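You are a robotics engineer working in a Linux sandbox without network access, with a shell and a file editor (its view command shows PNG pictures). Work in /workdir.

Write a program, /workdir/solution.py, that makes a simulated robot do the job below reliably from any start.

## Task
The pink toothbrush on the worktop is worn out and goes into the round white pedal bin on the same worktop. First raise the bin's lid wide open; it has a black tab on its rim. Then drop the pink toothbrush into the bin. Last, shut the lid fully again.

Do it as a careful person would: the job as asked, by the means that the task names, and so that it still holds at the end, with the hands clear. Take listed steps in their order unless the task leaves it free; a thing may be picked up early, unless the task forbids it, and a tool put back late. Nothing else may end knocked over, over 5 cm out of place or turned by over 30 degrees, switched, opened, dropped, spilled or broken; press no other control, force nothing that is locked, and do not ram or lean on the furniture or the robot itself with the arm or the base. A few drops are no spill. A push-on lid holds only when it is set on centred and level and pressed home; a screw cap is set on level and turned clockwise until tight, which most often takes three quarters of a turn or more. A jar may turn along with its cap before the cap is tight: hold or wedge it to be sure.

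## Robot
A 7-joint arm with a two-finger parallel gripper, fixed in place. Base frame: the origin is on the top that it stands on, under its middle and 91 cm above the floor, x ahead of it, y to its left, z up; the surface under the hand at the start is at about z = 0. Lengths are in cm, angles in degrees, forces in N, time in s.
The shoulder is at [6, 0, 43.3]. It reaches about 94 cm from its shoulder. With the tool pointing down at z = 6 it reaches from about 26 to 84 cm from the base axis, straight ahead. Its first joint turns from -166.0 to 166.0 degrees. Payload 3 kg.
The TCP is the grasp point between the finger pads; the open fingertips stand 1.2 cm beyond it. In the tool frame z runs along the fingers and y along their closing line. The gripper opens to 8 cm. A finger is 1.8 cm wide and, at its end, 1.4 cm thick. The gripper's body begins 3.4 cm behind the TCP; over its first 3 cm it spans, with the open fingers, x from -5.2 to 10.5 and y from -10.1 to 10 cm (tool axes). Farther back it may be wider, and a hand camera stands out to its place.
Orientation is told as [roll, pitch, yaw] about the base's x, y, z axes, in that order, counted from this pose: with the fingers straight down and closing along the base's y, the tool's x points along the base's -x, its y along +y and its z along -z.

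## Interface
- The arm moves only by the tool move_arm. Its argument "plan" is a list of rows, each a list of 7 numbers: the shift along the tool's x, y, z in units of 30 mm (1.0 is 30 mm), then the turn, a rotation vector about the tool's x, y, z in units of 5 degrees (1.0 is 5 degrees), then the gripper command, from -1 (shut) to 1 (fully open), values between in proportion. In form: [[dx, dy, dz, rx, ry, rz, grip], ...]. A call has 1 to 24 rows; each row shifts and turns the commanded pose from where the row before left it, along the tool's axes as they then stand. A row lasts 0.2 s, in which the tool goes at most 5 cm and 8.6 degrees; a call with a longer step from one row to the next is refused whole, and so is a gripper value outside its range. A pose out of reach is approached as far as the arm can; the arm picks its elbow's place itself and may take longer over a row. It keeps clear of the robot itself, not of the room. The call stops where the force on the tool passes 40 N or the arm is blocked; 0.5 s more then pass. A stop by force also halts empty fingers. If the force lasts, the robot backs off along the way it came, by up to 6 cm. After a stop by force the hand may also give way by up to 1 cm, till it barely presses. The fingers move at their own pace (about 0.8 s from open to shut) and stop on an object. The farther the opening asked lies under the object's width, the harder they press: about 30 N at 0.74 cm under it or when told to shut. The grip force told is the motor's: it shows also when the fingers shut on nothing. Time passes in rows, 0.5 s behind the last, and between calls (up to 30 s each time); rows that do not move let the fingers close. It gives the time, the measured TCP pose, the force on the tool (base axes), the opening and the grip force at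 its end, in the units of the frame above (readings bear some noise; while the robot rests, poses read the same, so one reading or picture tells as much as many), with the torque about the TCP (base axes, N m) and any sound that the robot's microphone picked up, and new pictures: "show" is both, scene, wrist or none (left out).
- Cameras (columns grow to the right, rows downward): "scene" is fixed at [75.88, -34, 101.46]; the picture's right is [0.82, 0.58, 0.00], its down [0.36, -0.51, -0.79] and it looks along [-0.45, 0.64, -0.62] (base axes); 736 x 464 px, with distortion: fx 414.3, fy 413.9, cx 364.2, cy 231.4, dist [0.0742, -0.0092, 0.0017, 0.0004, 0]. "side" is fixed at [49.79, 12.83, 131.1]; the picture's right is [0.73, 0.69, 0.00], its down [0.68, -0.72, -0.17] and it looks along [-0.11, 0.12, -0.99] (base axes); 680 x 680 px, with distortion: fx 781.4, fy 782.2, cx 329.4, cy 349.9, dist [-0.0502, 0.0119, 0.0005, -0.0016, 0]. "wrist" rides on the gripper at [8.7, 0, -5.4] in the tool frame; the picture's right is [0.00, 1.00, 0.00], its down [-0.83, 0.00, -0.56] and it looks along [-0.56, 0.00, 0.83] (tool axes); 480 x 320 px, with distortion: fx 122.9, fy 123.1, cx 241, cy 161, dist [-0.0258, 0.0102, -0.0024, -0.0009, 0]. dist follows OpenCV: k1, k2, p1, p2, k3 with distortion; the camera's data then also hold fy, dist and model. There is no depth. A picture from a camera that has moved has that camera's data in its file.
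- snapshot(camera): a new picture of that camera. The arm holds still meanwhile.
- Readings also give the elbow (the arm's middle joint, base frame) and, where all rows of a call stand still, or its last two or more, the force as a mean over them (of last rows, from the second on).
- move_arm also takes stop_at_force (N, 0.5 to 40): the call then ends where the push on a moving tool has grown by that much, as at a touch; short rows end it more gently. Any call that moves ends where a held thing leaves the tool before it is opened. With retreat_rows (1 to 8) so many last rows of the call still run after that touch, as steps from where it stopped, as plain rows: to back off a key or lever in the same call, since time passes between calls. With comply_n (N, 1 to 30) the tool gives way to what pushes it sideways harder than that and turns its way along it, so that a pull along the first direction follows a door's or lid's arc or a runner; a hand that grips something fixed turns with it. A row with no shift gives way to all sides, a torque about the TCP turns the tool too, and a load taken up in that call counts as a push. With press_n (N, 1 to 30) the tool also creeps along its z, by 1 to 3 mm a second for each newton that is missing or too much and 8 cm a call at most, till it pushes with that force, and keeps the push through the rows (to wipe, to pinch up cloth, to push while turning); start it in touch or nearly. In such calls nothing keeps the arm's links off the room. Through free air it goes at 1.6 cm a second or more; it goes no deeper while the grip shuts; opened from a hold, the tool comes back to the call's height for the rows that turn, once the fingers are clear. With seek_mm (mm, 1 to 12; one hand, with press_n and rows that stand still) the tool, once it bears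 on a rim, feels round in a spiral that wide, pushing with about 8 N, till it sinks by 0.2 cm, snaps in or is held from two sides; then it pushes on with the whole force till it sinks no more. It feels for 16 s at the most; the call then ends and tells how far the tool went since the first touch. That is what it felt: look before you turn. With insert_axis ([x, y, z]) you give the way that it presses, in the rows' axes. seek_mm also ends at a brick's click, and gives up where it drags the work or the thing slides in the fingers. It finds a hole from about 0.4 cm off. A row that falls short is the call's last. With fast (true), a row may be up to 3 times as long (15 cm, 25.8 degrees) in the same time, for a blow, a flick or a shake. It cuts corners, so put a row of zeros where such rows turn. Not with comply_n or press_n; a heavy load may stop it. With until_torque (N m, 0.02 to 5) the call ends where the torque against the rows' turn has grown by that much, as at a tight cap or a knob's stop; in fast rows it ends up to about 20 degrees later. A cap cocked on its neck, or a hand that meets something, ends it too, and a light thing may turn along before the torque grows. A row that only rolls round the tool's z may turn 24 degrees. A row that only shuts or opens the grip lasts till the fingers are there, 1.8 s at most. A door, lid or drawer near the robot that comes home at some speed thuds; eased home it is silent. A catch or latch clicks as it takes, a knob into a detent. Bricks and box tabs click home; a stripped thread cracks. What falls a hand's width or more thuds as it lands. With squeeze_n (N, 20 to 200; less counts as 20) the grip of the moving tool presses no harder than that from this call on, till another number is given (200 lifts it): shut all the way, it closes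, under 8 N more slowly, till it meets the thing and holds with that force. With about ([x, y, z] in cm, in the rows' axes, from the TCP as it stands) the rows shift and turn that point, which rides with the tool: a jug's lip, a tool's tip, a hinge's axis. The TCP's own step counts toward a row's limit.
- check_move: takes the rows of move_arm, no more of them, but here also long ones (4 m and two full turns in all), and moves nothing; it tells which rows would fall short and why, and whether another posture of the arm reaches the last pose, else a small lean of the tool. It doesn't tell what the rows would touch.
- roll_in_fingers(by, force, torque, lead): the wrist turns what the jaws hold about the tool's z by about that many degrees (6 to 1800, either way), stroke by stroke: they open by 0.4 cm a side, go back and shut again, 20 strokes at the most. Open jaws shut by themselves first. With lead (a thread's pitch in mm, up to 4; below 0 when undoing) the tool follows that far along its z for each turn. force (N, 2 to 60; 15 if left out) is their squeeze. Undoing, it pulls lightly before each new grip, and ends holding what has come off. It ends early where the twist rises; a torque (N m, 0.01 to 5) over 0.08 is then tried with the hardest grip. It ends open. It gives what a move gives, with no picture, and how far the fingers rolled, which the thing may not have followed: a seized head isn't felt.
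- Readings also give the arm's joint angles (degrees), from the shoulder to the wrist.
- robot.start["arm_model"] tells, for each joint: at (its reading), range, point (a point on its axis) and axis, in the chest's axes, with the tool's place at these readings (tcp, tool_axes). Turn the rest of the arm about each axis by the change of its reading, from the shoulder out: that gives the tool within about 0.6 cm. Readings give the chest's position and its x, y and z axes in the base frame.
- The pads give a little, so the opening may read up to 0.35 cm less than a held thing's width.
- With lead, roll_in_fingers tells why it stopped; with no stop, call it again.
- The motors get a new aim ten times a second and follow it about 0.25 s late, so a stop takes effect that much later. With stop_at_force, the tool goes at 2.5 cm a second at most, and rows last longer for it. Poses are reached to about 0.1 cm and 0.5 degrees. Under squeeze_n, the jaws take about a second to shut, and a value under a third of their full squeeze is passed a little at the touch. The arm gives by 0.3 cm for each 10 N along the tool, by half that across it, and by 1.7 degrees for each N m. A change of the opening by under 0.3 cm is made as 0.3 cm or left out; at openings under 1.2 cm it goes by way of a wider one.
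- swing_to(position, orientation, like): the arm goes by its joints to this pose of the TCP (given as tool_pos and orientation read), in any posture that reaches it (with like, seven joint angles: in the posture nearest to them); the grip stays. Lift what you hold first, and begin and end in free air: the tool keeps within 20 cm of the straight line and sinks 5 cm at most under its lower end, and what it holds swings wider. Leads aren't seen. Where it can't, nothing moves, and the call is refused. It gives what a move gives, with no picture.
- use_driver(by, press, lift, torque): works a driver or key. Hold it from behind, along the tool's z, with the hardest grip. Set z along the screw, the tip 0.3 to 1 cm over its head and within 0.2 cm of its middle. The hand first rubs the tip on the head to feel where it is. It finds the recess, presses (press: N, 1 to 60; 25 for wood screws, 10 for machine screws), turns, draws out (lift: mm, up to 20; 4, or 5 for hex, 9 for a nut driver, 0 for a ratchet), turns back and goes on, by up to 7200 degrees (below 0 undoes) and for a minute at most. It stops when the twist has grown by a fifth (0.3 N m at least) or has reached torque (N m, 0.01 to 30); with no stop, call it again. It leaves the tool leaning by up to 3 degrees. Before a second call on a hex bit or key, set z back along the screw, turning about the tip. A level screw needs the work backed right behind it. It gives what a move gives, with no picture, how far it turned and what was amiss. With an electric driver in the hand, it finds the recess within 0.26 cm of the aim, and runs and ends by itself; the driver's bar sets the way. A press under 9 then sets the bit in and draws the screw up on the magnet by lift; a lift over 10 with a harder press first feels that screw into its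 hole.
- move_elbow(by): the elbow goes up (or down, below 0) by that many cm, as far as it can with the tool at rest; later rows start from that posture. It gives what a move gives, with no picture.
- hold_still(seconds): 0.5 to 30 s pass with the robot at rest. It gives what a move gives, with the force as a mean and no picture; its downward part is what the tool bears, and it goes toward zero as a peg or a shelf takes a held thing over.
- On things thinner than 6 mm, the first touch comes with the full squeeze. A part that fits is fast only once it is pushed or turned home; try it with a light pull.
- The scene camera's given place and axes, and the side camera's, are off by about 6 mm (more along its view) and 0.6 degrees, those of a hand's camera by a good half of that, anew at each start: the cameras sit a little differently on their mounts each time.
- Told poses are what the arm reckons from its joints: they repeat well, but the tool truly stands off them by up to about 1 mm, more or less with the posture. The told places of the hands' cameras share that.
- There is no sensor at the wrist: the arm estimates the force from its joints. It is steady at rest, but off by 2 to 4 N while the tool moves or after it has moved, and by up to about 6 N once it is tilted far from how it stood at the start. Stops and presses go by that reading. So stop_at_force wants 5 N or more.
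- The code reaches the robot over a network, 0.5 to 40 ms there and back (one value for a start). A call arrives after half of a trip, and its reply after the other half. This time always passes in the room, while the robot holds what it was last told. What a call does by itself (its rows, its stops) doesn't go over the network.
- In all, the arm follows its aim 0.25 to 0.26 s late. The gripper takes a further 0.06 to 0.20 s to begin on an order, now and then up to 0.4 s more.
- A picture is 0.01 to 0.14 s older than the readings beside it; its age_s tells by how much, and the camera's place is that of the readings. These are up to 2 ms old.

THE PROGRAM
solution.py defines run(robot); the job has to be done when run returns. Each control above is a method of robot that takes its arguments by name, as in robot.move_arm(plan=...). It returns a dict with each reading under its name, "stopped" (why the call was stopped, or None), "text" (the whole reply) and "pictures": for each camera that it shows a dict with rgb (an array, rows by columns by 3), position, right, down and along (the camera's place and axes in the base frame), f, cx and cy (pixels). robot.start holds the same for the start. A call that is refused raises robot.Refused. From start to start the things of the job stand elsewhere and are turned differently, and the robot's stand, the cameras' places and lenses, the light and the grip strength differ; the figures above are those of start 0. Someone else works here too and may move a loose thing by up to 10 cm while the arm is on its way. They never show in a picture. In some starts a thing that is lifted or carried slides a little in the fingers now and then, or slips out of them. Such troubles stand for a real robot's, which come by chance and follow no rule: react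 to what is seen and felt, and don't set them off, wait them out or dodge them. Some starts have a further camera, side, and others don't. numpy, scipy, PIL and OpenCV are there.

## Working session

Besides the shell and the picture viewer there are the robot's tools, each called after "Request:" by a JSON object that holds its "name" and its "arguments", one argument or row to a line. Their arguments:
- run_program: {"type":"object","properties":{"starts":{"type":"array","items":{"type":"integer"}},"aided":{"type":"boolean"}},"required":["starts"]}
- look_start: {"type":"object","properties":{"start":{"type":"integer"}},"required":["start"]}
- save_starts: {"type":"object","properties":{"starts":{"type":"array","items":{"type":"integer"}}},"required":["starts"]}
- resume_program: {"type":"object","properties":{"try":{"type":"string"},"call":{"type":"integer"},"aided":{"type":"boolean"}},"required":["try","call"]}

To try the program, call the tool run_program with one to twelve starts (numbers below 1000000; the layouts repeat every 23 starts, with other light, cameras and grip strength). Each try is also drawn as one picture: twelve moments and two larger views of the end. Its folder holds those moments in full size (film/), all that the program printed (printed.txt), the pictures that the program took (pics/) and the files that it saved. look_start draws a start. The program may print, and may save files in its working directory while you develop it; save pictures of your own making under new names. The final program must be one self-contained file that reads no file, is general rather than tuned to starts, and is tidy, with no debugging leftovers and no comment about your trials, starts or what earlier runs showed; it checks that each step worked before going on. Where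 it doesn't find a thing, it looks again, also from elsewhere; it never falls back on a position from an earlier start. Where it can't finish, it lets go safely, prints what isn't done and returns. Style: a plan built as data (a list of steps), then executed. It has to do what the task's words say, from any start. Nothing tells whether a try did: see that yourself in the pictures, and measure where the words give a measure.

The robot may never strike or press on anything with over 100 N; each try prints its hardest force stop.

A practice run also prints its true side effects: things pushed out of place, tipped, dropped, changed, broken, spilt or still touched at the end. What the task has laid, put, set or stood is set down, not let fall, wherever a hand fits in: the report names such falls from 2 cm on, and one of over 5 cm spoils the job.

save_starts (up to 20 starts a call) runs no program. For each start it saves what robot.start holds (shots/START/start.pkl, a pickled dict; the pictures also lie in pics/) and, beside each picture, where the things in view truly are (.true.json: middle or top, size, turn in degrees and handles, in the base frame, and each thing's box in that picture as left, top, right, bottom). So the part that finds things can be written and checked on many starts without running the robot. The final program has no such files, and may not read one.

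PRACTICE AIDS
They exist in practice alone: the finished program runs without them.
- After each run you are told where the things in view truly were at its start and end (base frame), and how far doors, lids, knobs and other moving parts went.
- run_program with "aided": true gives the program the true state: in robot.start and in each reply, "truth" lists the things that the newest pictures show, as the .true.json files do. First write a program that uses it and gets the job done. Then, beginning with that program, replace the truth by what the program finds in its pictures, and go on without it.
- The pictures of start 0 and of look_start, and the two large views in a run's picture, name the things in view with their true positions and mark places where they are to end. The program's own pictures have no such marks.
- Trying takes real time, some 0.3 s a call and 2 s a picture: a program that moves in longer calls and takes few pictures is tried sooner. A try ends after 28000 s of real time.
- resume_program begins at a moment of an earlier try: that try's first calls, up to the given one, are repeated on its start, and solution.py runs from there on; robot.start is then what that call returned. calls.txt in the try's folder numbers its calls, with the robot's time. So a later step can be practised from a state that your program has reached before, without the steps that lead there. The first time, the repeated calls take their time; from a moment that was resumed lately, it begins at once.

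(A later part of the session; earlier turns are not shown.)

```bash
cd /workdir; cat src/p0_head.py src/p2_world.py src/p3_plan.py
```

```text
"""Open a pedal bin by its tab, drop the pink toothbrush into it and shut it again.

Lengths are in cm and angles in degrees; places are in the robot's base frame.
"""
from collections import namedtuple
from contextlib import contextmanager, suppress
from dataclasses import astuple, dataclass, replace
from functools import reduce

import cv2
import numpy as np
from scipy import ndimage, optimize
from scipy.spatial.transform import Rotation

UP = np.array([0.0, 0.0, 1.0])


class Trouble(Exception):
    """A step did not go as planned."""


class NoRoom(Trouble):
    """No motion was found that does a task and keeps clear of everything."""


class Hopeless(Trouble):
    """Trying again would not help."""


def heading(angle):
    """The level unit vector at this angle from the x axis."""
    angle = np.radians(angle)
    return np.stack([np.cos(angle), np.sin(angle), np.zeros_like(angle)], -1)


def turned(rotation_vector):
    return Rotation.from_rotvec(rotation_vector, degrees=True).as_matrix()


def length(vectors):
    return np.linalg.norm(vectors, axis=-1)


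def excess(value, limit=0.0):
    return np.maximum(value - limit, 0.0)


def solid(*gaps):
    """Signed distance from a solid, given how far a point lies outside each of its bounds."""
    return np.sqrt(sum(excess(gap) ** 2 for gap in gaps)) + np.minimum(reduce(np.maximum, gaps), 0.0)


# ---------------------------------------------------------------- the surroundings

BIN_RADIUS, BIN_HEIGHT, HINGE_HEIGHT, LID_RANGE = 12.55, 34.7, 34.9, 94.0
LID_UNDERSIDE, TAB_TOP, TAB_END, TAB_HALF_WIDTH = -0.15, 0.6, 26.9, 3.6
WORKTOP_DEPTH, CORNER_GAP = 62.0, 23.0
PLATE_MIDDLE, PLATE_HALF = np.array([-2.25, 4.0, 8.75]), np.array([17.25, 17.0, 1.25])
MAST_AT, MAST_RADIUS = (-17.0, 17.5), 4.0
BRUSH_HEAD, BRUSH_BUTT, BRUSH_THICKNESS, GRIP_LENGTH = 13.0, 6.0, 0.9, 7.0


def dome(radius):
    """The height of the lid's top over its hinge."""
    return 3.9 - 0.0145 * np.minimum(radius, BIN_RADIUS) ** 2


@dataclass(frozen=True)
class Bin:
    x: float
    y: float
    yaw: float
    lid: float = 0.0

    @property
    def centre(self):
        return np.array([self.x, self.y, 0.0])

    @property
    def axes(self):
        """Rows: toward the tab, along the hinge, up."""
        return np.array([heading(self.yaw), heading(self.yaw + 90), UP])

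    @property
    def hinge(self):
        return self.centre + np.array([-BIN_RADIUS, 0.0, HINGE_HEIGHT]) @ self.axes

    def lid_axes(self, angle):
        """Rows: from the hinge to the tab, along the hinge, out of the lid's top."""
        return turned([0.0, angle, 0.0]) @ self.axes

    def on_lid(self, points, angle):
        return self.hinge + np.asarray(points) @ self.lid_axes(angle)


@dataclass(frozen=True)
class Worktop:
    """The wall stands in the direction `angle`; the worktop ends toward `angle` - 90 * `hand`."""
    angle: float
    hand: int
    front: float
    end: float

    @property
    def axes(self):
        """Rows: toward the free end, toward the wall, up."""
        return np.array([heading(self.angle - 90 * self.hand), heading(self.angle), UP])

    @property
    def wall(self):
        return self.front + WORKTOP_DEPTH

    def inside(self, points):
        """How far points lie within the worktop's front edge and free end."""
        along, back, _ = np.moveaxis(points @ self.axes.T, -1, 0)
        return np.minimum(back - self.front, self.end - along)

    def holds(self, points):
        """Whether points lie over the part of the worktop that is on this side of the sink."""
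        along, back, _ = np.moveaxis(points @ self.axes.T, -1, 0)
        return (self.inside(points) > -4) & (back < self.wall + 1) & (along > -20)


Brush = namedtuple("Brush", "grip yaw")
# Something that stands on the worktop: all within `radius` of a short line, up to its height.
Thing = namedtuple("Thing", "middle yaw half_length radius height")


@dataclass
class World:
    """What is known of the surroundings. The gaps are distances from points to what stands there."""
    top: Worktop
    bin: Bin
    clutter: list = ()

    def room_gap(self, x, y, z):
        along, back = (x * axis[0] + y * axis[1] for axis in self.top.axes[:2])
        tap = solid(along - 5, self.top.wall - 24 - back, z - 38)
        sink_side = solid(along + 30, z - 30)
        mast = np.hypot(x - MAST_AT[0], y - MAST_AT[1]) - MAST_RADIUS
        return reduce(np.minimum, (self.top.wall - back, self.top.end + CORNER_GAP - along, tap, sink_side, mast))

    def low_gap(self, x, y, z):
        plate = solid(*(abs(v - middle) - half for v, middle, half in zip((x, y, z), PLATE_MIDDLE, PLATE_HALF)))
        foot = solid(np.hypot(excess(abs(x - 2), 3), y) - 9.5, abs(z - 12) - 12)
        gap, low = np.minimum(plate, foot), z < 32
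        for thing in self.clutter:
            ahead, aside = ((x[low] - thing.middle[0]) * axis[0] + (y[low] - thing.middle[1]) * axis[1]
                            for axis in heading([thing.yaw, thing.yaw + 90]))
            outside = np.hypot(excess(abs(ahead), thing.half_length), aside) - thing.radius
            gap[low] = np.minimum(gap[low], solid(outside, z[low] - thing.height))
        return gap

    def bin_gap(self, x, y, z, lid, hollow=False):
        ahead, aside = ((x - self.bin.x) * axis[0] + (y - self.bin.y) * axis[1] for axis in self.bin.axes[:2])
        outside = np.hypot(ahead, aside) - BIN_RADIUS
        body = solid(abs(outside + 0.3) - 0.3 if hollow else outside, z - BIN_HEIGHT)
        pedal = solid(abs(ahead - 15) - 2.8, abs(aside) - 4.7, z - 4)
        cos, sin = np.cos(np.radians(lid)), np.sin(np.radians(lid))
        out = (ahead + BIN_RADIUS) * cos + (z - HINGE_HEIGHT) * sin
        over = (z - HINGE_HEIGHT) * cos - (ahead + BIN_RADIUS) * sin
        radius = np.hypot(out - BIN_RADIUS, aside)
        disc = solid(radius - BIN_RADIUS, np.maximum(LID_UNDERSIDE - over, over - dome(radius)))
        tab = solid(abs(out - TAB_END + 2) - 2, abs(aside) - TAB_HALF_WIDTH,
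                    np.maximum(LID_UNDERSIDE - over, over - TAB_TOP))
        return reduce(np.minimum, (body, pedal, disc, tab))

    def gap(self, points, hollow=False):
        """The distance from points to whatever is nearest, the worktop apart."""
        x, y, z = np.moveaxis(points, -1, 0).copy()
        return reduce(np.minimum, (self.room_gap(x, y, z), self.low_gap(x, y, z),
                                   self.bin_gap(x, y, z, self.bin.lid, hollow)))

    def slack(self, frames, width, lid, touching):
        """By how much each ball keeps the distance that it has to keep: shape (..., balls).

        Where `touching`, the fingers may come up to the bin and the worktop.
        """
        lid, touching = np.asarray(lid)[..., None], np.asarray(touching)[..., None]
        centres = ball_centres(frames, width)
        radii, number = BALLS[FIRST_ELBOW:, 4], np.arange(FIRST_ELBOW, len(BALLS))
        need = np.select([number < FIRST_HAND, number < FIRST_FINGER], [2.0, 0.8], 0.3)
        x, y, z = np.moveaxis(centres[..., FIRST_ELBOW:, :], -1, 0).copy()
        near = np.minimum(self.bin_gap(x, y, z, lid), z) - radii - need
        near = np.where(touching & (number >= FIRST_FINGER), 4 * (near + 0.8), near)
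        gaps = reduce(np.minimum, (near, self.room_gap(x, y, z) - radii - 1.5 * need,
                                   self.low_gap(x, y, z) - radii - 0.6 * need))
        for first, others in ((FIRST_WRIST, slice(FIRST_ELBOW + 1)), (FIRST_HAND, slice(FIRST_FOREARM, FIRST_WRIST))):
            outer, inner = centres[..., first:, :], centres[..., others, :]
            squares = ((outer ** 2).sum(-1)[..., None, :] + (inner ** 2).sum(-1)[..., None]
                       - 2 * inner @ outer.swapaxes(-1, -2))
            apart = (np.sqrt(abs(squares)) - BALLS[others, 4, None]).min(-2) - BALLS[first:, 4] - 1.0
            gaps[..., first - FIRST_ELBOW:] = np.minimum(gaps[..., first - FIRST_ELBOW:], apart)
        return gaps


# ---------------------------------------------------------------- planning

# A pose of the tool on a route, with the fingers' opening and the lid's angle there.
Stop = namedtuple("Stop", "position rotation width lid touching", defaults=(False,))
# route(position, rotation, settings) gives stops and faults for a first pose and some free settings;
# a search begins with the tool at `anchor`, in one of `rotations`, and with settings between `low` and `high`.
Task = namedtuple("Task", "route anchor low high rotations", defaults=((), (), None))
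Motion = namedtuple("Motion", "stops joints genes slack cost")

RANDOM = np.random.default_rng(0)
EASY_POSTURE = np.array([0, 0, 0, 120, 0, 65, -45])
LEAST_SLACK = -0.25


def crowding(slack, comfort):
    return 0.25 * excess(-slack, -comfort) / comfort ** 0.5 + 2.0 * excess(-slack)


def joint_strain(joints):
    return excess(abs(joints - (JOINT_LOW + JOINT_HIGH) / 2), (JOINT_HIGH - JOINT_LOW) / 2 - 12)


def flat(parts):
    return np.concatenate([np.reshape(part, (len(part), -1)) for part in parts], 1)


def improve(faults_of, genes, rounds):
    """Damped least squares on several guesses at once; returns them with the best first."""
    size = genes.shape[1]
    damping = np.full(len(genes), 1e-3)
    faults = faults_of(genes)
    for done in range(1, rounds + 1):
        count = len(genes)
        nudged = faults_of((genes[:, None] + 0.05 * np.eye(size)).reshape(-1, size)).reshape(count, size, -1)
        slopes = (nudged - faults[:, None]) / 0.05
        dampings = damping[:, None] * np.array([0.2, 1.0, 6.0, 40.0])
        gram = (slopes @ slopes.swapaxes(1, 2))[:, None] + dampings[..., None, None] * np.eye(size)
        tries = genes[:, None] - np.linalg.solve(gram, (slopes @ faults[..., None])[:, None])[..., 0]
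        outcomes = faults_of(tries.reshape(-1, size)).reshape(count, 4, -1)
        best = np.arange(count), (outcomes ** 2).sum(-1).argmin(1)
        better = (outcomes[best] ** 2).sum(-1) < (faults ** 2).sum(-1)
        genes = np.where(better[:, None], tries[best], genes)
        faults = np.where(better[:, None], outcomes[best], faults)
        damping = np.where(better, np.maximum(dampings[best], 1e-5), 100 * damping)
        keep = np.argsort((faults ** 2).sum(-1))[:count if done % 4 else (count + 1) // 2]
        genes, faults, damping = genes[keep], faults[keep], damping[keep]
    return genes


def follow(world, joints, stops, faults, comfort):
    """Lets a batch of arms follow their stops; gives the faults, the postures and the least slack."""
    stops = [Stop(*stop[:2], *(np.broadcast_to(v, len(joints)) for v in stop[2:])) for stop in stops]
    path = [joints]
    for stop in stops:
        path.append(reach(path[-1], stop.position, stop.rotation))
    steps, path = np.diff(np.stack(path, 1), axis=1), np.stack(path[1:], 1)
    route = Stop(*(np.stack(values, 1) for values in zip(*stops)))
    frames = link_frames(path)
    slack = world.slack(frames, *route[2:])
    hard = flat([2 * pose_error(frames, *route[:2]), 0.15 * joint_strain(path),
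                 0.4 * excess(5.0, agility(frames)), *faults])
    soft = [0.01 * steps, 0.05 * excess(abs(steps), 22), 0.01 * excess(abs(path[..., 1]), 55), crowding(slack, comfort)]
    return flat([hard, *soft]), stops, path, np.minimum(slack.min((1, 2)), 1.0 - abs(hard).max(1))


def as_motion(world, genes, faults, stops, path, slack):
    """The first of a batch as a motion; its slack also covers the free stretches between the stops."""
    stops, path, slack = [Stop(*(v[0] for v in stop)) for stop in stops], path[0], slack[0]
    for before, after, first, last in zip(stops, stops[1:], path, path[1:]):
        if not (before.touching or after.touching):
            between = link_frames(np.linspace(first, last, 6))
            slack = min(slack, world.slack(between, before.width, before.lid, False).min())
    return Motion(stops, path, genes[0], slack, (faults ** 2).sum())


def try_out(world, task, genes, posture, bound):
    """Follows a task's route; genes are seven joint angles that give its first pose, then its settings.

    A `bound` arm has to get to that pose from `posture`; a free one is only drawn toward it.
    """
    joints, settings = genes[:, :7], genes[:, 7:]
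    stops, faults = task.route(*tool_pose(link_frames(joints)), settings)
    beyond = excess(abs(settings - np.add(task.low, task.high) / 2), np.subtract(task.high, task.low) / 2)
    faults, stops, path, slack = follow(world, np.tile(posture, (len(genes), 1)) if bound else joints, stops,
                                        [0.3 * beyond, *faults], 2.5)
    return flat([faults, 0.0025 * (path[:, 0] - posture), 0.002 * (path[:, -1] - EASY_POSTURE)]), stops, path, slack


def adjust(world, task, posture, genes):
    """A plan for a task, fitted anew to the posture that the arm is in."""
    genes = improve(lambda batch: try_out(world, task, batch, posture, True)[0], np.r_[posture, genes[7:]][None], 12)
    return as_motion(world, genes, *try_out(world, task, genes, posture, True))


def search(world, task, posture, effort):
    """Some good ways to do a task, each in a posture of its own, the best first."""
    def faults_of(batch):
        return try_out(world, task, batch, posture, False)[0]

    count = 800 * effort
    joints = RANDOM.uniform(JOINT_LOW, JOINT_HIGH, (count, 7)) * 0.8 + 0.2 * EASY_POSTURE
    joints[::2, :4] = posture[:4] + RANDOM.normal(0, 25, (count // 2, 4))
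    rotations = None if task.rotations is None else RANDOM.choice(task.rotations, count)
    settings = RANDOM.uniform(task.low, task.high, (count, len(task.low)))
    settings += RANDOM.uniform(0, 1, (count, 1)) * (np.add(task.low, task.high) / 2 - settings)
    genes = np.c_[reach(joints, task.anchor, rotations, gains=[1.0] * 10), settings]
    found = []
    for guess in improve(faults_of, genes[np.argsort((faults_of(genes) ** 2).sum(1))[:24 * effort]], 15)[:, None]:
        motion = as_motion(world, guess, *try_out(world, task, guess, posture, False))
        if motion.slack > LEAST_SLACK and all(abs(motion.joints[0] - m.joints[0]).max() > 25 for m in found):
            found.append(motion)
    return found


def plan_transit(world, start, goal, width, effort):
    """A free way to the tool pose of `goal` that also brings the arm as near to that posture as it can."""
    count = int(np.clip(abs(goal - start).max() / 22, 2, 7)) + effort

    def outcome(vias, count=count):
        ends = np.ones((len(vias), 1, 1))
        knots = np.concatenate([start * ends, vias.reshape(-1, 2, 7), goal * ends], 1)
        guide = np.linspace(knots[:, :-1], knots[:, 1:], count + 1, axis=2)[:, :, 1:].reshape(len(vias), -1, 7)
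        positions, rotations = tool_pose(link_frames(guide.swapaxes(0, 1)))
        stops = [Stop(*pose, width, world.bin.lid) for pose in zip(positions, rotations)]
        faults, stops, path, slack = follow(world, knots[:, 0], stops, [], 4.5)
        return flat([faults, 0.07 * (path[:, -1] - goal), 0.002 * np.diff(knots, axis=1)]), stops, path, slack

    def faults_of(vias):
        return outcome(vias)[0]

    straight = np.linspace(start, goal, 4)[1:3].reshape(1, 14)
    vias = np.r_[straight, straight + RANDOM.normal(0, 18 * effort, (120 * effort, 14))]
    vias = improve(faults_of, vias[np.argsort((faults_of(vias) ** 2).sum(1))[:4 * effort]], 12)[:1]
    return as_motion(world, vias, *outcome(vias, 3 * count))


def plan_task(world, task, posture, width):
    """The way from this posture to where a task begins, and the task's own motion from there."""
    stuck = min(world.slack(link_frames(posture), width, world.bin.lid, False).min(), 0.0)
    plans = []
    for effort in (1, 2, 3):
        for ideal in search(world, task, posture, effort)[:3]:
            way = plan_transit(world, posture, ideal.joints[0], width, effort)
            motion = adjust(world, task, way.joints[-1], ideal.genes)
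            slack = min(way.slack - stuck, motion.slack)
            if slack > LEAST_SLACK:
                plans.append((motion.cost + 2 * excess(0.5, slack), way, motion))
            if slack > 0.3 and motion.cost < ideal.cost + 0.3:
                return min(plans, key=lambda plan: plan[0])[1:]
        if plans and effort > 1:
            return min(plans, key=lambda plan: plan[0])[1:]
    raise NoRoom("there is no room for the hand")
```

```bash
cd /workdir; cat src/p4_tasks.py; cat src/p1_arm.py
```

```text
# ---------------------------------------------------------------- what the hand has to do

PICK_OPENING = 3.6


def tip_on_lid(bin_, angle, rotation, finger, width, out, aside, gap):
    """Where the TCP stands when a fingertip reaches in to `out` from the hinge, `gap` off the tab.

    `finger` is the side of the tool's y axis that it is on, or 0 for both tips together;
    the gap is under the tab when it is below 0, else over it.
    """
    axes = bin_.lid_axes(angle)
    extent = abs(axes @ rotation) @ [0.9, 0.7 if np.any(finger) else 1.4, 0.9]
    over = np.where(gap < 0, LID_UNDERSIDE - extent[:, 2], TAB_TOP + extent[:, 2]) + gap
    tip = bin_.hinge + np.stack([out + extent[:, 0], aside, over], -1) @ axes
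    return tip - rotation[..., 1] * np.reshape(finger * (width / 2 + 0.7), (-1, 1)) - 0.3 * rotation[..., 2]


def turning(bin_, first, settings, share):
    """The tool's rotation part way along a route: a steady turn and one that comes and goes."""
    return turned((settings[:, :3] * share + settings[:, 3:6] * 4 * share * (1 - share)) @ bin_.axes) @ first


def backed_off(stop, distance, touching=False):
    return stop._replace(position=stop.position - distance * stop.rotation[..., 2], touching=touching)


def under_tab(angle):
    """How close to the hinge a lifting fingertip reaches; near the rim it stays outside the bin."""
    return np.interp(angle, (8, 22), (25.3, 24.7))


def widest_opening(world):
    """The angle to raise the lid to: a little less where it meets the wall, so that the bin is hardly nudged."""
    radii = np.linspace(0, BIN_RADIUS, 6)[:, None, None]
    outline = radii * heading(np.arange(0.0, 360.0, 10.0)) + dome(radii) * UP + [BIN_RADIUS, 0, 0]
    overlap = (world.bin.on_lid(outline, 88.0) @ world.top.axes[1]).max() - world.top.wall
    return float(np.interp(overlap, (-0.2, 0.4, 1.2, 2.5, 4.3), (91, 88, 87.5, 85.5, 85)))


def opening_task(bin_, final):
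    """Shut fingertips go under the tab, lift it along its arc and draw back."""
    def route(_, first, settings):
        def lifting(angle, gap=-0.01, touching=True):
            share = (angle - bin_.lid) / (final - bin_.lid)
            rotation = turning(bin_, first, settings, share)
            aside = 0.1 * settings[:, 6] * (1 - 0.6 * share)
            position = tip_on_lid(bin_, angle, rotation, 0, 0.0, under_tab(angle), aside, gap)
            return Stop(position, rotation, 0.0, angle, touching)

        entry = lifting(bin_.lid, -1.1)
        arc = [lifting(bin_.lid + share * (final - bin_.lid)) for share in (0.033, 0.1, *np.linspace(0.25, 1, 7))]
        rising = [-stop.rotation[..., 2] @ bin_.lid_axes(stop.lid)[2] for stop in arc]
        stops = [backed_off(entry, 6.0), backed_off(entry, 2.5, True), entry, *arc, lifting(final, -7.0, False)]
        return stops, [0.012 * settings[:, 6], *(4 * excess(rise, 0.5) for rise in rising)]

    return Task(route, bin_.on_lid([TAB_END + 3, 0, 0], bin_.lid),
                (-70, -90, -70, -25, -25, -25, -26), (70, 70, 70, 25, 25, 25, 26))


def closing_task(bin_):
    """The open fingers straddle the tab: the rear one tips the lid, the front one lets it down."""
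    start = bin_.lid
    pulls = np.linspace(start, min(start, 58.0), 4)[1:]

    def route(_, first, settings):
        width = np.clip(0.1 * settings[:, 8], 4.0, FULL_OPENING)
        _, facing, lean = (bin_.lid_axes(start)[2] @ first).T
        rear = np.sign(facing)

        def pose(angle, finger, out, gap):
            share = 1 - angle / start
            rotation = turning(bin_, first, settings, share)
            aside = 0.1 * (settings[:, 6] * (1 - share) + settings[:, 7] * share)
            position = tip_on_lid(bin_, angle, rotation, finger, width, out, aside, gap)
            return Stop(position, rotation, width, angle, True)

        entry = pose(start, rear, TAB_END - 1.45, 0.1 * settings[:, 9])
        above = entry._replace(position=entry.position + 2.0 * bin_.lid_axes(start)[0], touching=False)
        stops = [backed_off(above, 5.0), above, entry]
        faults = [0.012 * settings[:, 6:8], 0.06 * excess(9, settings[:, 9]),
                  0.3 * excess(8 - 10 * excess(lean), settings[:, 9])]
        for angle in pulls:
            stop = pose(angle, rear, TAB_END - 1.6, 0.1 * settings[:, 9])
            tip = stop.position - stop.rotation[..., 1] * (rear * (width / 2 + 0.7))[:, None]
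            ahead, aside, up = ((tip + 0.3 * stop.rotation[..., 2] - bin_.hinge) @ bin_.axes.T).T
            out = np.hypot(ahead, up)
            resting = np.degrees(np.arctan2(up, ahead) + 1.25 / out)
            stops += [stop, stop._replace(lid=np.maximum(resting, angle - 4 * excess(80, angle)))]
            depth = np.maximum(BIN_RADIUS - np.hypot(out - BIN_RADIUS, aside),
                               np.minimum(TAB_END - out, TAB_HALF_WIDTH - abs(aside)))
            faults += [excess(1.1, depth), 0.3 * excess(resting, angle - 3)]
        lowering = [pose(angle, -rear, under_tab(angle) + 0.1, -0.01) for angle in (36.0, 22.0, 9.0, 3.0)]
        faults += [4 * excess(-stop.rotation[..., 2] @ bin_.lid_axes(stop.lid)[2], 0.5) for stop in lowering]
        leaving = pose(0.0, -rear, under_tab(0.0) + 0.2, -0.9)
        return [*stops, *lowering, leaving, backed_off(leaving, 2.5, True), backed_off(leaving, 6.0)], faults

    return Task(route, bin_.on_lid([TAB_END + 3, 0, -4], start),
                (-70, -20, -70, -25, -25, -25, -24, -26, 45, 1), (70, 110, 70, 25, 25, 25, 24, 26, 80, 18))


def along_brush(brush, offsets):
    """Points on the lying toothbrush, counted from the middle of its pink grip toward its head."""
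    return brush.grip + np.multiply.outer(offsets, heading(brush.yaw))


def level(settings):
    return np.c_[settings, np.zeros(len(settings))]


def just_over_worktop(spot, rotation, gap):
    """Where the TCP stands over a spot when the lowest corner of the parted fingers is `gap` off the worktop."""
    height = gap + abs(rotation[:, 2]) @ [0.9, PICK_OPENING / 2 + 1.4, 1.2]
    return spot * [1, 1, 0] + height[:, None] * UP


def binning_task(world, brush):
    """The fingers take the toothbrush by its grip, lift it clear and carry it the short way to the bin's mouth."""
    lengthwise = heading(brush.yaw)
    offsets = np.linspace(-BRUSH_BUTT, BRUSH_HEAD, 7)

    def route(_, first, settings):
        hold, sideways, detour, approach, miss, dip, turn = np.split(settings, [1, 3, 6, 9, 11, 12], axis=1)
        spot = along_brush(brush, 0.1 * hold[:, 0])
        down = Stop(just_over_worktop(spot, first, 0.07), first, PICK_OPENING, world.bin.lid, True)
        squared = np.cross(first[..., 1], UP)
        squared *= (np.sign(squared @ lengthwise) / length(squared))[:, None]
        load = ((spot - down.position)[:, None] + (offsets - 0.1 * hold)[..., None] * squared[:, None]) @ first

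        def rotation_at(share):
            return turned(share * turn[:, :1] * UP) @ first @ turned(share * level(turn[:, 1:]))

        carry = [down._replace(position=down.position + shift, width=1.4)
                 for shift in (2.5 * UP, 3.5 * UP + 0.2 * level(sideways), 9 * UP + 0.2 * level(sideways))]
        ends = load[:, [0, -1]] @ rotation_at(1.0).swapaxes(1, 2)
        mouth = world.bin.centre + 0.1 * level(miss) - ends.mean(1) * [1, 1, 0]
        over = mouth + (BIN_HEIGHT + 5 - ends[..., 2].min(1, keepdims=True)) * UP
        begin = carry[-1].position
        curve = np.stack([begin, begin * [1, 1, 0] + 42 * UP + 0.3 * detour, over + 6 * UP + 0.4 * approach, over], -1)
        for share in np.linspace(0, 1, 14)[1:]:
            weights = [1, 3, 3, 1] * share ** np.arange(4) * (1 - share) ** np.arange(4)[::-1]
            carry.append(Stop(curve @ weights, rotation_at(share), 1.4, world.bin.lid))
        carry.append(carry[-1]._replace(position=over - 0.1 * dip * UP, width=PICK_OPENING))
        carried = np.stack([stop.position[:, None] + load @ stop.rotation.swapaxes(1, 2) for stop in carry], 1)
        margins, room = np.r_[0.8, 1.5, np.full(len(carry) - 3, 4.0), 2.0][:, None], world.gap(carried, hollow=True)
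        skew, roll, pitch = first[..., 1] @ lengthwise, first[:, 2, 1], first[:, 2, 0]
        faults = [2 * skew, 20 * excess(abs(skew), 0.25), 6 * roll, 60 * excess(abs(roll), 0.04),
                  1.3 * pitch, 15 * excess(abs(pitch), 0.4), 5 * excess(first[:, 2, 2]),
                  0.015 * hold, 0.006 * sideways, 0.005 * detour, 0.004 * approach, 0.008 * miss, 0.004 * (dip - 50),
                  0.002 * turn, 0.25 * excess(margins, room) + excess(margins - 1.5, room),
                  0.03 * excess(15, world.top.inside(carried[:, 3:-3, 3]))]
        return [backed_off(down, 9.0), backed_off(down, 5.0), backed_off(down, 2.5, True), down, *carry], faults

    astride = [turned(yaw * UP) @ TOOL_DOWN @ turned([0, pitch, 0])
               for yaw in (brush.yaw, brush.yaw + 180) for pitch in (-18, 0, 18)]
    low = (-26, -50, -50, -50, -50, -30, -80, -80, -15, -25, -25, 0, -130, -45, -60)
    high = (11, 50, 50, 50, 50, 70, 80, 80, 70, 25, 25, 70, 130, 45, 60)
    return Task(route, brush.grip + 8 * UP, low, high, np.array(astride))


def raking_task(world, brush):
    """The fingertips come down beyond the toothbrush and rake it sideways to where there is room to grip it."""
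    def tightness(pull):
        lying = along_brush(brush, np.linspace(-BRUSH_BUTT, BRUSH_HEAD, 5)) + pull[:, None]
        return flat([0.1 * excess(15, world.gap(brush.grip + pull + 8 * UP)), 0.2 * excess(3, world.gap(lying)),
                     0.15 * excess(5, world.top.inside(lying))])

    sides = heading([brush.yaw - 90, brush.yaw + 90])
    lengthwise, outward = heading(brush.yaw), sides[length(tightness(5 * sides)).argmin()]

    def route(_, rotation, settings):
        place, across, along = np.split(settings, 3, axis=1)
        beyond = 1.25 + abs(outward @ rotation) @ [0.9, PICK_OPENING / 2 + 1.4, 0.9]
        spot = along_brush(brush, 0.1 * place[:, 0]) - beyond[:, None] * outward - 0.3 * rotation[..., 2]
        down = Stop(just_over_worktop(spot, rotation, 0.2), rotation, PICK_OPENING, world.bin.lid, True)
        pull = 0.2 * (across * outward + along * lengthwise)
        stroke = pull + 0.8 * outward
        path = [2.0 * UP, 0.0, 0.33 * stroke, 0.67 * stroke, stroke, stroke + 2.0 * UP]
        stops = [down._replace(position=down.position + shift) for shift in path]
        skew, roll, pitch = rotation[..., 1] @ outward, rotation[:, 2, 1], rotation[:, 2, 0]
        faults = [tightness(pull), 0.05 * excess(abs(along), 0.6 * across), 0.015 * (place - 20), 0.004 * across,
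                  0.008 * along, 1.2 * skew, 3 * roll, 20 * excess(abs(roll), 0.08), 0.4 * pitch,
                  5 * excess(rotation[:, 2, 2], -0.5)]
        return [backed_off(stops[0], 6.0), *stops, backed_off(stops[-1], 6.0)], faults

    alongside = [turned(yaw * UP) @ TOOL_DOWN @ turned([0, pitch, 0])
                 for yaw in (brush.yaw - 90, brush.yaw + 90) for pitch in (-40, 0, 40)]
    return Task(route, brush.grip + 6 * UP, (-30, 20, -30), (70, 60, 30), np.array(alongside))


def looking_task(world, target, eye, width):
    """The hand camera stands near `eye` and has `target` in the part of its picture that is free."""
    def route(position, rotation, _):
        camera = position + rotation @ CAMERA_AT
        sight = ((target - camera)[:, None] @ rotation @ CAMERA_AXES.T)[:, 0]
        faults = [0.06 * (camera - eye), 2.5 * (sight / length(sight)[:, None] - [0.0, -0.3, 0.95])]
        stop = Stop(position, rotation, width, world.bin.lid)
        return [stop], [fault / np.hypot(1, 1.2 * fault) for fault in faults]

    return Task(route, eye + 10 * (target - eye) / length(target - eye))


# ---------------------------------------------------------------- the arm

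LINKS = ((0, 33.3, 0), (0, 0, -1), (0, 31.6, 1), (8.25, 0, 1), (-8.25, 38.4, -1), (0, 0, 1), (8.8, 0, 1))
ARM_FOOT = np.array([6.0, 0.0, 10.0])
TOOL_LENGTH = 20.7
JOINT_SIGN = np.array([1, 1, 1, -1, 1, -1, 1])
JOINT_ZERO = np.array([0, 0, 0, 0, 0, 180, 45])
JOINT_LOW = np.array([-164, -99, -164, 6, -164, -33, -209])
JOINT_HIGH = np.array([164, 99, 164, 174, 164, 179, 119])
TOOL_DOWN = np.diag([-1.0, 1.0, -1.0])
FULL_OPENING = 8.0
PAD_X, PAD_Z, PAD_THICKNESS = (-0.72, 0.94), (-0.51, 1.02), 0.87
CAMERA_AT = np.array([8.7, 0.0, -5.4])
CAMERA_AXES = np.array([[0.0, 1.0, 0.0], [-0.83, 0.0, -0.56], [-0.56, 0.0, 0.83]])

# Balls that cover the robot: link number (7 is the tool), centre in its frame, radius.
TRUNK = [(0, 0, -7, 0, 6.3), (0, 0, -2, 0, 6), (0, 0, 0, -12, 6), (0, 0, 0, -18, 6.3),
         (1, 0, 0, 7, 6.3), (1, 0, -7, 2, 5.5), (1, 0, -12, 0, 6), (1, 0, -17, 0, 6)]
ELBOW = [(2, 0, 0, -8, 6), (2, 4, 2, -3, 5.5), (2, 8.25, 5.8, 0, 6.3), (3, 0, 0, 0, 5.6), (3, 0, 0, 5.8, 6.3),
         (3, -4, 3, 2, 5.5), (3, -8.25, 8.5, 0, 6)]
FOREARM = [(4, 0, 0, -22, 6), (4, 0, 4, -18, 4.5), (4, 0, 7.5, -14, 3.5), (4, 0, 8.5, -10, 3.5), (4, 0, 9, -5.5, 3.7)]
WRIST = [(4, 0, 3, 0, 5), (4, 0, 8, 0, 5.5), (5, 0, 0, 0.9, 5), (5, 4.4, 0, 0, 5), (5, 8.8, 3.8, 0, 5.2),
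         (5, 8.8, -1.5, 0, 4.6), (6, 0, 0, 7.5, 4.5), (6, 3.3, 3.3, 8.2, 3), (6, 5, 5, 8.5, 2.6)]
HAND = ([(7, 0, y, -5.5, 2.2) for y in np.linspace(-8, 8, 7)]
        + [(7, 0, y, -8.3, 2.8) for y in np.linspace(-7.6, 7.6, 5)]
        + [(7, 0, -9, -4.6, 1.4), (7, 0, 9, -4.6, 1.4), (7, 0, 6, -11.5, 2), (7, -3.8, 0, -6, 1.8),
           (7, -3.8, 0, -8, 1.8), (7, 6, 0, -8.7, 1.3), (7, 9.6, 0, -6.7, 1.9)])
FINGERS = [(7, 0, side * y, z, radius) for side in (-1, 1)
           for y, z, radius in ((0.7, 0.3, 0.9), (0.9, -1.1, 1.0), (1.3, -2.6, 1.3))]
BALLS = np.array(TRUNK + ELBOW + FOREARM + WRIST + HAND + FINGERS, float)
_, FIRST_ELBOW, FIRST_FOREARM, FIRST_WRIST, FIRST_HAND, FIRST_FINGER = np.cumsum(
    [0] + [len(group) for group in (TRUNK, ELBOW, FOREARM, WRIST, HAND)])
BALL_WEIGHTS = (np.eye(8)[BALLS[:, 0].astype(int), :, None]
                * np.c_[BALLS[:, 1:4], np.ones(len(BALLS))][:, None]).reshape(len(BALLS), 32)
FINGER_SIDE = np.sign(BALLS[FIRST_FINGER:, 2])


def link_frames(joints):
    """The x, y and z axes and the origin of the seven links and the tool: shape (..., 8, 4, 3)."""
    angles = np.radians(joints * JOINT_SIGN + JOINT_ZERO)[..., None]
    cos, sin = np.cos(angles), np.sin(angles)
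    frames = np.empty(joints.shape[:-1] + (8, 4, 3))
    (x, y, z), origin = np.eye(3), ARM_FOOT
    for k, (offset, rise, twist) in enumerate(LINKS):
        if twist:
            y, z = twist * z, -twist * y
        origin = origin + offset * x + rise * z
        x, y = cos[..., k, :] * x + sin[..., k, :] * y, cos[..., k, :] * y - sin[..., k, :] * x
        for row, vector in enumerate((x, y, z, origin)):
            frames[..., k, row, :] = vector
    for row, vector in enumerate(((y - x) / 2 ** 0.5, -(x + y) / 2 ** 0.5, z, origin + TOOL_LENGTH * z)):
        frames[..., 7, row, :] = vector
    return frames


def ball_centres(frames, width):
    centres = BALL_WEIGHTS @ frames.reshape(frames.shape[:-3] + (32, 3))
    centres[..., FIRST_FINGER:, :] += np.multiply.outer(width, FINGER_SIDE / 2)[..., None] * frames[..., 7, 1:2, :]
    return centres


def tool_pose(frames):
    return frames[..., 7, 3, :], frames[..., 7, :3, :].swapaxes(-1, -2)


def pose_error(frames, position, rotation):
    """What the tool lacks to a pose: the shift in cm, then the turn scaled to a 30 cm lever."""
    shift = position - frames[..., 7, 3, :]
    if rotation is None:
        return shift
    turn = np.cross(frames[..., 7, :3, :], rotation.swapaxes(-1, -2)).sum(-2)
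    return np.concatenate([shift, 15 * turn], -1)


def joint_slopes(frames):
    """How the pose error's six terms change with each joint, per radian."""
    axes = frames[..., :7, 2, :] * JOINT_SIGN[:, None]
    levers = frames[..., 7:, 3, :] - frames[..., :7, 3, :]
    return np.concatenate([np.cross(axes, levers), 30 * axes], -1)


def agility(frames):
    """Falls toward zero as the arm nears a posture in which the tool can't go every way."""
    slopes = joint_slopes(frames)
    gram = slopes.swapaxes(-1, -2) @ slopes + 0.01 * np.eye(6)
    return np.trace(np.linalg.inv(gram), axis1=-2, axis2=-1) ** -0.5


def reach(joints, position, rotation=None, gains=(0.6, 1.0, 1.0)):
    """The joints moved to a pose by the least motion, as the robot itself moves them."""
    for gain in gains:
        frames = link_frames(joints)
        error = pose_error(frames, position, rotation)
        slopes = joint_slopes(frames)[..., :error.shape[-1]]
        gram = slopes.swapaxes(-1, -2) @ slopes + 0.5 * np.eye(error.shape[-1])
        step = (slopes @ np.linalg.solve(gram, error[..., None]))[..., 0]
        joints = joints + gain * np.degrees(step / np.maximum(length(step), 1.0)[..., None])
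    return joints
```

```bash
cd /workdir; cat src/p6_exec.py src/p7_job.py
```

```text
# ---------------------------------------------------------------- driving the robot

def pose_of(reading):
    rotation = Rotation.from_euler("xyz", reading["orientation"], degrees=True).as_matrix() @ TOOL_DOWN
    return np.array(reading["tool_pos"], float), rotation


class Arm:
    """The robot's controls in terms of postures and stops; it keeps the newest reading."""

    def __init__(self, robot):
        self.robot, self.reading = robot, robot.start
        self.grip = min(robot.start["gripper_width"] / 4 - 1, 1.0)

    @property
    def joints(self):
        return np.array(self.reading["joint angles"], float)

    @property
    def width(self):
        return self.reading["gripper_width"]

    def call(self, control, **arguments):
        try:
            self.reading = getattr(self.robot, control)(**arguments)
        except self.robot.Refused as refusal:
            raise Trouble(f"the robot refused a move ({refusal})") from refusal
        if self.reading["stopped"]:
            raise Trouble(f"a move was stopped ({self.reading['stopped']})")

    def set_opening(self, width):
        self.grip = float(np.clip(width / 4 - 1, -1, 1))
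        self.call("move_arm", plan=[[0, 0, 0, 0, 0, 0, self.grip]])

    def rows_through(self, stops, step):
        position, rotation = pose_of(self.reading)
        rows = []
        for stop in stops:
            shift = stop.position - position
            turn = Rotation.from_matrix(rotation.T @ stop.rotation).as_rotvec(degrees=True)
            count = int(np.ceil(max(length(shift) / step, length(turn) / min(3 * step, 8)) - 0.01))
            for _ in range(count):
                rows.append([*(shift @ rotation / 3 / count).tolist(), *(turn / 5 / count).tolist(), self.grip])
                position, rotation = position + shift / count, rotation @ turned(turn / count)
        return rows

    def glide(self, stops, step=1.5, **guards):
        """Moves the tool straight from stop to stop, `step` cm a row."""
        rows = self.rows_through(stops, step)
        for first in range(0, len(rows), 24):
            self.call("move_arm", plan=rows[first:first + 24], **guards)
        if length(pose_of(self.reading)[0] - stops[-1].position) > 1.0:
            raise Trouble("the hand fell short of its aim")

    def travel(self, way):
        """Follows a planned way through free air; tells whether the arm kept to the planned postures."""
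        for first in range(0, len(way.stops), 4):
            self.glide(way.stops[first:first + 4], 3.5)
            if abs(self.joints - way.joints[first:first + 4][-1]).max() > 15:
                return False
        return True

    def back_through(self, stops):
        """Takes the hand from wherever it is among these stops back through them to the first."""
        nearest = np.argmin([length(stop.position - pose_of(self.reading)[0]) for stop in stops])
        self.glide(stops[:max(nearest, 1)][::-1], 1.0)

    @contextmanager
    def way_out(self, stops):
        """Backs the hand out through these stops in case of trouble."""
        try:
            yield
        except Trouble:
            self.back_through(stops)
            raise


# ---------------------------------------------------------------- the job

# Places to look from and to look at: along the worktop from the bin, back from its front edge, and up.
VIEWPOINTS = (((-16, 18, 62), (-12, 25, 0)), ((-20, -2, 45), (-28, 25, 0)),
              ((-22, 40, 62), (-20, 45, 0)), ((8, 12, 62), (0, 30, 0)))
WIDE_OPEN, FULLY_SHUT = 80.0, 2.0
HELD_WIDTHS = (0.7, 1.8)


def alike(brush, other, distance, angle):
    """Whether two toothbrushes lie in much the same place, whichever way their heads point."""
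    return (length(brush.grip - other.grip) < distance
            and abs(heading(brush.yaw) @ heading(other.yaw)) > np.cos(np.radians(angle)))


class Job:
    """The robot, and what it has learnt of its surroundings so far."""

    def __init__(self, robot):
        self.robot, self.arm = robot, Arm(robot)
        self.fixed_cameras = [name for name in robot.start["pictures"] if name != "wrist"]
        self.camera_errors = dict.fromkeys(robot.start["pictures"], np.zeros(3))
        self.survey_readings = [robot.start]
        self.world = None
        self.bin_views = []
        self.sightings = []
        self.dropped_in = False

    def view_of(self, reading, camera):
        error = self.camera_errors[camera]
        return View(reading["pictures"][camera], reading, pose_of(reading)[1] @ error if camera == "wrist" else error)

    def snapshot(self, camera):
        return {**self.arm.reading, **self.robot.snapshot(camera=camera)}

    def look(self, camera="wrist"):
        return self.view_of(self.snapshot(camera), camera)

    def go_to(self, task):
        """Brings the hand to where a task begins; gives the task's motion from there."""
        for _ in range(4):
            way, motion = plan_task(self.world, task, self.arm.joints, self.arm.width)
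            if self.arm.travel(way):
                return motion
        raise Trouble("the arm does not take the planned postures")

    def refitted(self, task, motion):
        motion = adjust(self.world, task, self.arm.joints, motion.genes)
        if motion.slack < LEAST_SLACK - 0.1:
            raise Trouble("the planned motion no longer fits")
        return motion

    def go_to_look(self, eye, target):
        self.go_to(looking_task(self.world, target, eye, self.arm.width))

    def go_to_viewpoint(self, number):
        top = self.world.top
        zero = [self.world.bin.centre @ top.axes[0], top.front, 0]
        self.go_to_look(*np.add(zero, VIEWPOINTS[number % len(VIEWPOINTS)]) @ top.axes)

    def track_bin(self):
        """Takes a hand picture and fits the bin to it, with the earlier ones as long as it has not moved."""
        view, known = self.look(), self.world.bin
        if self.bin_views:
            views = self.bin_views[-2:] + [view]
            bin_ = fit_bin(views, known, (0.7, 0.7, 3, 2 if known.lid else 0))
            if likeness([view], bin_) > 0.45:
                self.bin_views, self.world.bin = views, bin_
                return view
        views = [view] + [self.look(camera) for camera in self.fixed_cameras]
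        bin_ = moved_bin(views, known)
        if bin_ is None:
            raise Trouble("the bin is not to be seen")
        self.bin_views, self.world.bin = [view], bin_
        return view

    def spot_brush(self, camera="wrist"):
        """Looks for the toothbrush; earlier sightings are kept as long as it lies where it lay."""
        sighting = sight_brush(self.look(camera), self.world)
        if sighting:
            self.sightings = [old for old in self.sightings if alike(old.brush, sighting.brush, 2.5, 15)] + [sighting]
        return sighting

    def known_brush(self):
        """The toothbrush where it was last seen, and how sure all sightings make the side of its head."""
        brush = self.sightings[-1].brush
        head = sum(seen.head * min(seen.distance / 25, 1) ** 2 * heading(seen.brush.yaw) @ heading(brush.yaw)
                   for seen in self.sightings)
        return brush._replace(yaw=brush.yaw if head >= 0 else brush.yaw + 180), abs(head)


def first_look(job, attempt):
    """Finds the bin and the worktop roughly, before the arm goes anywhere."""
    if attempt:
        position, rotation = pose_of(job.arm.reading)
        job.arm.glide([Stop(position, rotation @ turned([0, 0, (60, -120, -60)[attempt - 1]]), FULL_OPENING, 0)], 3)
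        job.survey_readings.append(job.snapshot("wrist"))
    job.camera_errors["wrist"] = hand_camera_error(job.survey_readings)
    views = [job.view_of(reading, camera) for reading in job.survey_readings for camera in reading["pictures"]]
    bin_ = find_bin(views)
    if bin_ is None:
        raise Trouble("the bin is not to be seen")
    clearness, top = find_worktop(views, bin_)
    if clearness < 20:
        raise Trouble("the worktop's edges are not to be seen")
    job.world = World(replace(top, front=top.front - 3), bin_)


def survey(job, attempt):
    """Measures the bin, the worktop and the things on it from above."""
    job.go_to_viewpoint(attempt)
    job.survey_readings.append(job.snapshot("wrist"))
    job.camera_errors["wrist"] = hand_camera_error(job.survey_readings)
    hand_views = [job.view_of(reading, "wrist") for reading in job.survey_readings]
    bin_ = find_bin(hand_views)
    if bin_ is None:
        raise Trouble("the bin is not to be seen")
    for camera in job.fixed_cameras:
        job.camera_errors[camera] = fixed_camera_error(View(job.robot.start["pictures"][camera], job.robot.start), bin_)
    views = hand_views[::-1] + [job.view_of(job.robot.start, camera) for camera in job.fixed_cameras]
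    bin_ = fit_bin(hand_views, with_best_yaw(views, bin_), (0.5, 0.5, 2, 0))
    clearness, top = find_worktop(views, bin_)
    if clearness < 45 or likeness(hand_views, bin_) < 0.5:
        raise Trouble("the bin and the worktop do not show clearly")
    job.world, job.bin_views = World(top, bin_), hand_views
    job.world.clutter = find_clutter(views, job.world)
    job.sightings = list(filter(None, [sight_brush(views[0], job.world)]))


def raise_lid(job, attempt):
    arm, final = job.arm, widest_opening(job.world)
    if attempt:
        job.go_to_viewpoint(attempt - 1)
        job.track_bin()
    if job.world.bin.lid < WIDE_OPEN:
        arm.set_opening(0)
        motion = job.go_to(opening_task(job.world.bin, final))
        job.track_bin()
        stops = job.refitted(opening_task(job.world.bin, final), motion).stops
        job.bin_views = []
        with arm.way_out(stops[:-1]):
            arm.glide(stops[:4], 1.0, stop_at_force=15)
            arm.glide(stops[4:-2], 1.5)
            arm.glide(stops[-2:-1], 0.6, stop_at_force=20)
        job.world.bin = replace(job.world.bin, lid=final - 1)
        arm.glide(stops[-1:])
        job.track_bin()
    if job.world.bin.lid < WIDE_OPEN:
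        raise Trouble("the lid did not stay wide open")


def find_toothbrush(job):
    """The toothbrush on the worktop, sought from ever other places till its head is plain; or None."""
    seen = False
    for number in range(-1, len(VIEWPOINTS)):
        with suppress(NoRoom):
            if number >= 0:
                job.go_to_viewpoint(number)
            seen = any([job.spot_brush(camera) for camera in (*job.fixed_cameras, "wrist")])
            if seen and job.known_brush()[1] < 0.06:
                grip = job.known_brush()[0].grip
                job.go_to_look(grip + 32 * UP + 6 * grip / length(grip), grip)
                job.spot_brush()
        if seen:
            return job.known_brush()[0]
    return None


def closed_in_on(job, make_task, brush, standoffs):
    """Comes down over the toothbrush, looking at it again at each stand-off; gives the stops to go on with."""
    motion = job.go_to(make_task(job.world, brush))
    with job.arm.way_out(motion.stops[:standoffs[-1] + 1]):
        for standoff in standoffs:
            job.arm.glide([motion.stops[standoff]])
            if not job.spot_brush():
                raise Trouble("the toothbrush is gone from its place")
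            before, brush = brush, job.known_brush()[0]
            if not alike(before, brush, 2.5, 12) or heading(before.yaw) @ heading(brush.yaw) < 0:
                raise Trouble("the toothbrush lies otherwise than it did")
            motion = job.refitted(make_task(job.world, brush), motion)
    return motion.stops


def draw_out(job, brush):
    """Slides the toothbrush out of a place that is too tight to grip it in."""
    arm = job.arm
    arm.set_opening(PICK_OPENING)
    stops = closed_in_on(job, raking_task, brush, (0,))
    job.sightings = []
    try:
        arm.glide(stops[1:2], 1.0, stop_at_force=12)
        arm.glide(stops[2:3], 0.2, stop_at_force=10)
        arm.glide(stops[3:6], 0.5, stop_at_force=25)
    finally:
        raised = stops[1]._replace(position=pose_of(arm.reading)[0] * [1, 1, 0] + stops[1].position * UP)
        arm.glide([raised, backed_off(raised, 6.0)])


def take_to_bin(job, brush):
    arm = job.arm
    arm.set_opening(PICK_OPENING)
    stops = closed_in_on(job, binning_task, brush, (0, 2))
    with arm.way_out(stops[:4]):
        arm.glide([stops[2], backed_off(stops[3], 0.35)], 0.6, stop_at_force=12)
        with suppress(Trouble):
            arm.glide(stops[3:4], 0.07, stop_at_force=8)
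        arm.set_opening(0)
        if not HELD_WIDTHS[0] < arm.width < HELD_WIDTHS[1]:
            arm.set_opening(PICK_OPENING)
            raise Trouble("the fingers did not get the toothbrush by its grip")
    job.sightings = []
    try:
        arm.glide(stops[4:7], 1.2)
        arm.glide(stops[7:-1], 1.7)
        planned = job.world.bin
        job.track_bin()
        if length(job.world.bin.centre - planned.centre) > 2 or job.world.bin.lid < WIDE_OPEN - 5:
            raise Trouble("the bin no longer stands open where it stood")
        arm.glide(stops[-1:], 1.0)
    except Trouble:
        if arm.width > HELD_WIDTHS[0] / 3:
            arm.back_through(stops[3:])
            arm.set_opening(PICK_OPENING)
        arm.call("hold_still", seconds=1.5)
        if pose_of(arm.reading)[0][2] < stops[0].position[2]:
            arm.back_through(stops[:4])
        raise
    arm.set_opening(PICK_OPENING)
    job.dropped_in = True
    arm.call("hold_still", seconds=1.0)
    arm.glide(stops[-2:-1], 2.0)


def seen_in_bin(job):
    bin_ = job.world.bin
    job.go_to_look(bin_.centre + 60 * UP + 4 * bin_.axes[0], bin_.centre + 25 * UP)
    return lies_in_bin(job.track_bin(), job.world.bin)


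def bin_toothbrush(job, attempt):
    if attempt:
        job.track_bin()
    brush = find_toothbrush(job)
    if brush is None:
        if job.dropped_in or seen_in_bin(job):
            return
        raise Hopeless("the toothbrush is neither on the worktop nor in the bin")
    job.dropped_in = False
    if job.world.bin.lid < WIDE_OPEN - 5:
        raise_lid(job, 0)
    try:
        take_to_bin(job, brush)
    except NoRoom:
        draw_out(job, brush)
        raise
    if not seen_in_bin(job):
        raise Trouble("the toothbrush is not to be seen in the bin")


def shut_lid(job, attempt):
    arm = job.arm
    if attempt:
        job.go_to_viewpoint(attempt - 1)
        job.track_bin()
    if job.world.bin.lid > 40:
        motion = job.go_to(closing_task(job.world.bin))
        job.track_bin()
        stops = job.refitted(closing_task(job.world.bin), motion).stops
        arm.set_opening(stops[0].width)
        job.bin_views = []
        with arm.way_out(stops[:-3]):
            arm.glide(stops[:3], 1.0, stop_at_force=15)
            arm.glide(stops[3:9], 1.2)
            arm.glide(stops[9:12], 1.5)
        job.world.bin = replace(job.world.bin, lid=0.0)
        with suppress(Trouble):
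            arm.glide(stops[12:13], 0.5, stop_at_force=15)
            arm.glide(stops[13:14], 0.12, stop_at_force=15)
        arm.glide(stops[14:])
        job.track_bin()
    if job.world.bin.lid > FULLY_SHUT:
        raise Trouble("the lid is not fully shut")


def stand_clear(job, attempt):
    job.go_to_viewpoint(attempt)


# Each step acts, checks its own outcome and raises Trouble if that is not as it should be.
Step = namedtuple("Step", "name action attempts")
PLAN = [
    Step("find the bin and the worktop", first_look, 4),
    Step("survey the worktop", survey, 4),
    Step("raise the lid wide open", raise_lid, 5),
    Step("drop the toothbrush into the bin", bin_toothbrush, 14),
    Step("shut the lid", shut_lid, 5),
    Step("take the hand clear", stand_clear, 3),
]


def carry_out(job, step):
    for attempt in range(step.attempts):
        try:
            step.action(job, attempt)
            return True
        except Trouble as trouble:
            print(f"{step.name}: {trouble}")
            if isinstance(trouble, Hopeless):
                break
    return False


def run(robot):
    job = Job(robot)
    for number, step in enumerate(PLAN):
        if not carry_out(job, step):
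            with suppress(Trouble):
                job.arm.set_opening(max(job.arm.width, PICK_OPENING))
                if job.world:
                    stand_clear(job, 0)
            print("Not done:", "; ".join(left.name for left in PLAN[number:]))
            return
    print("Done: the toothbrush is in the bin and the lid is shut.")
```

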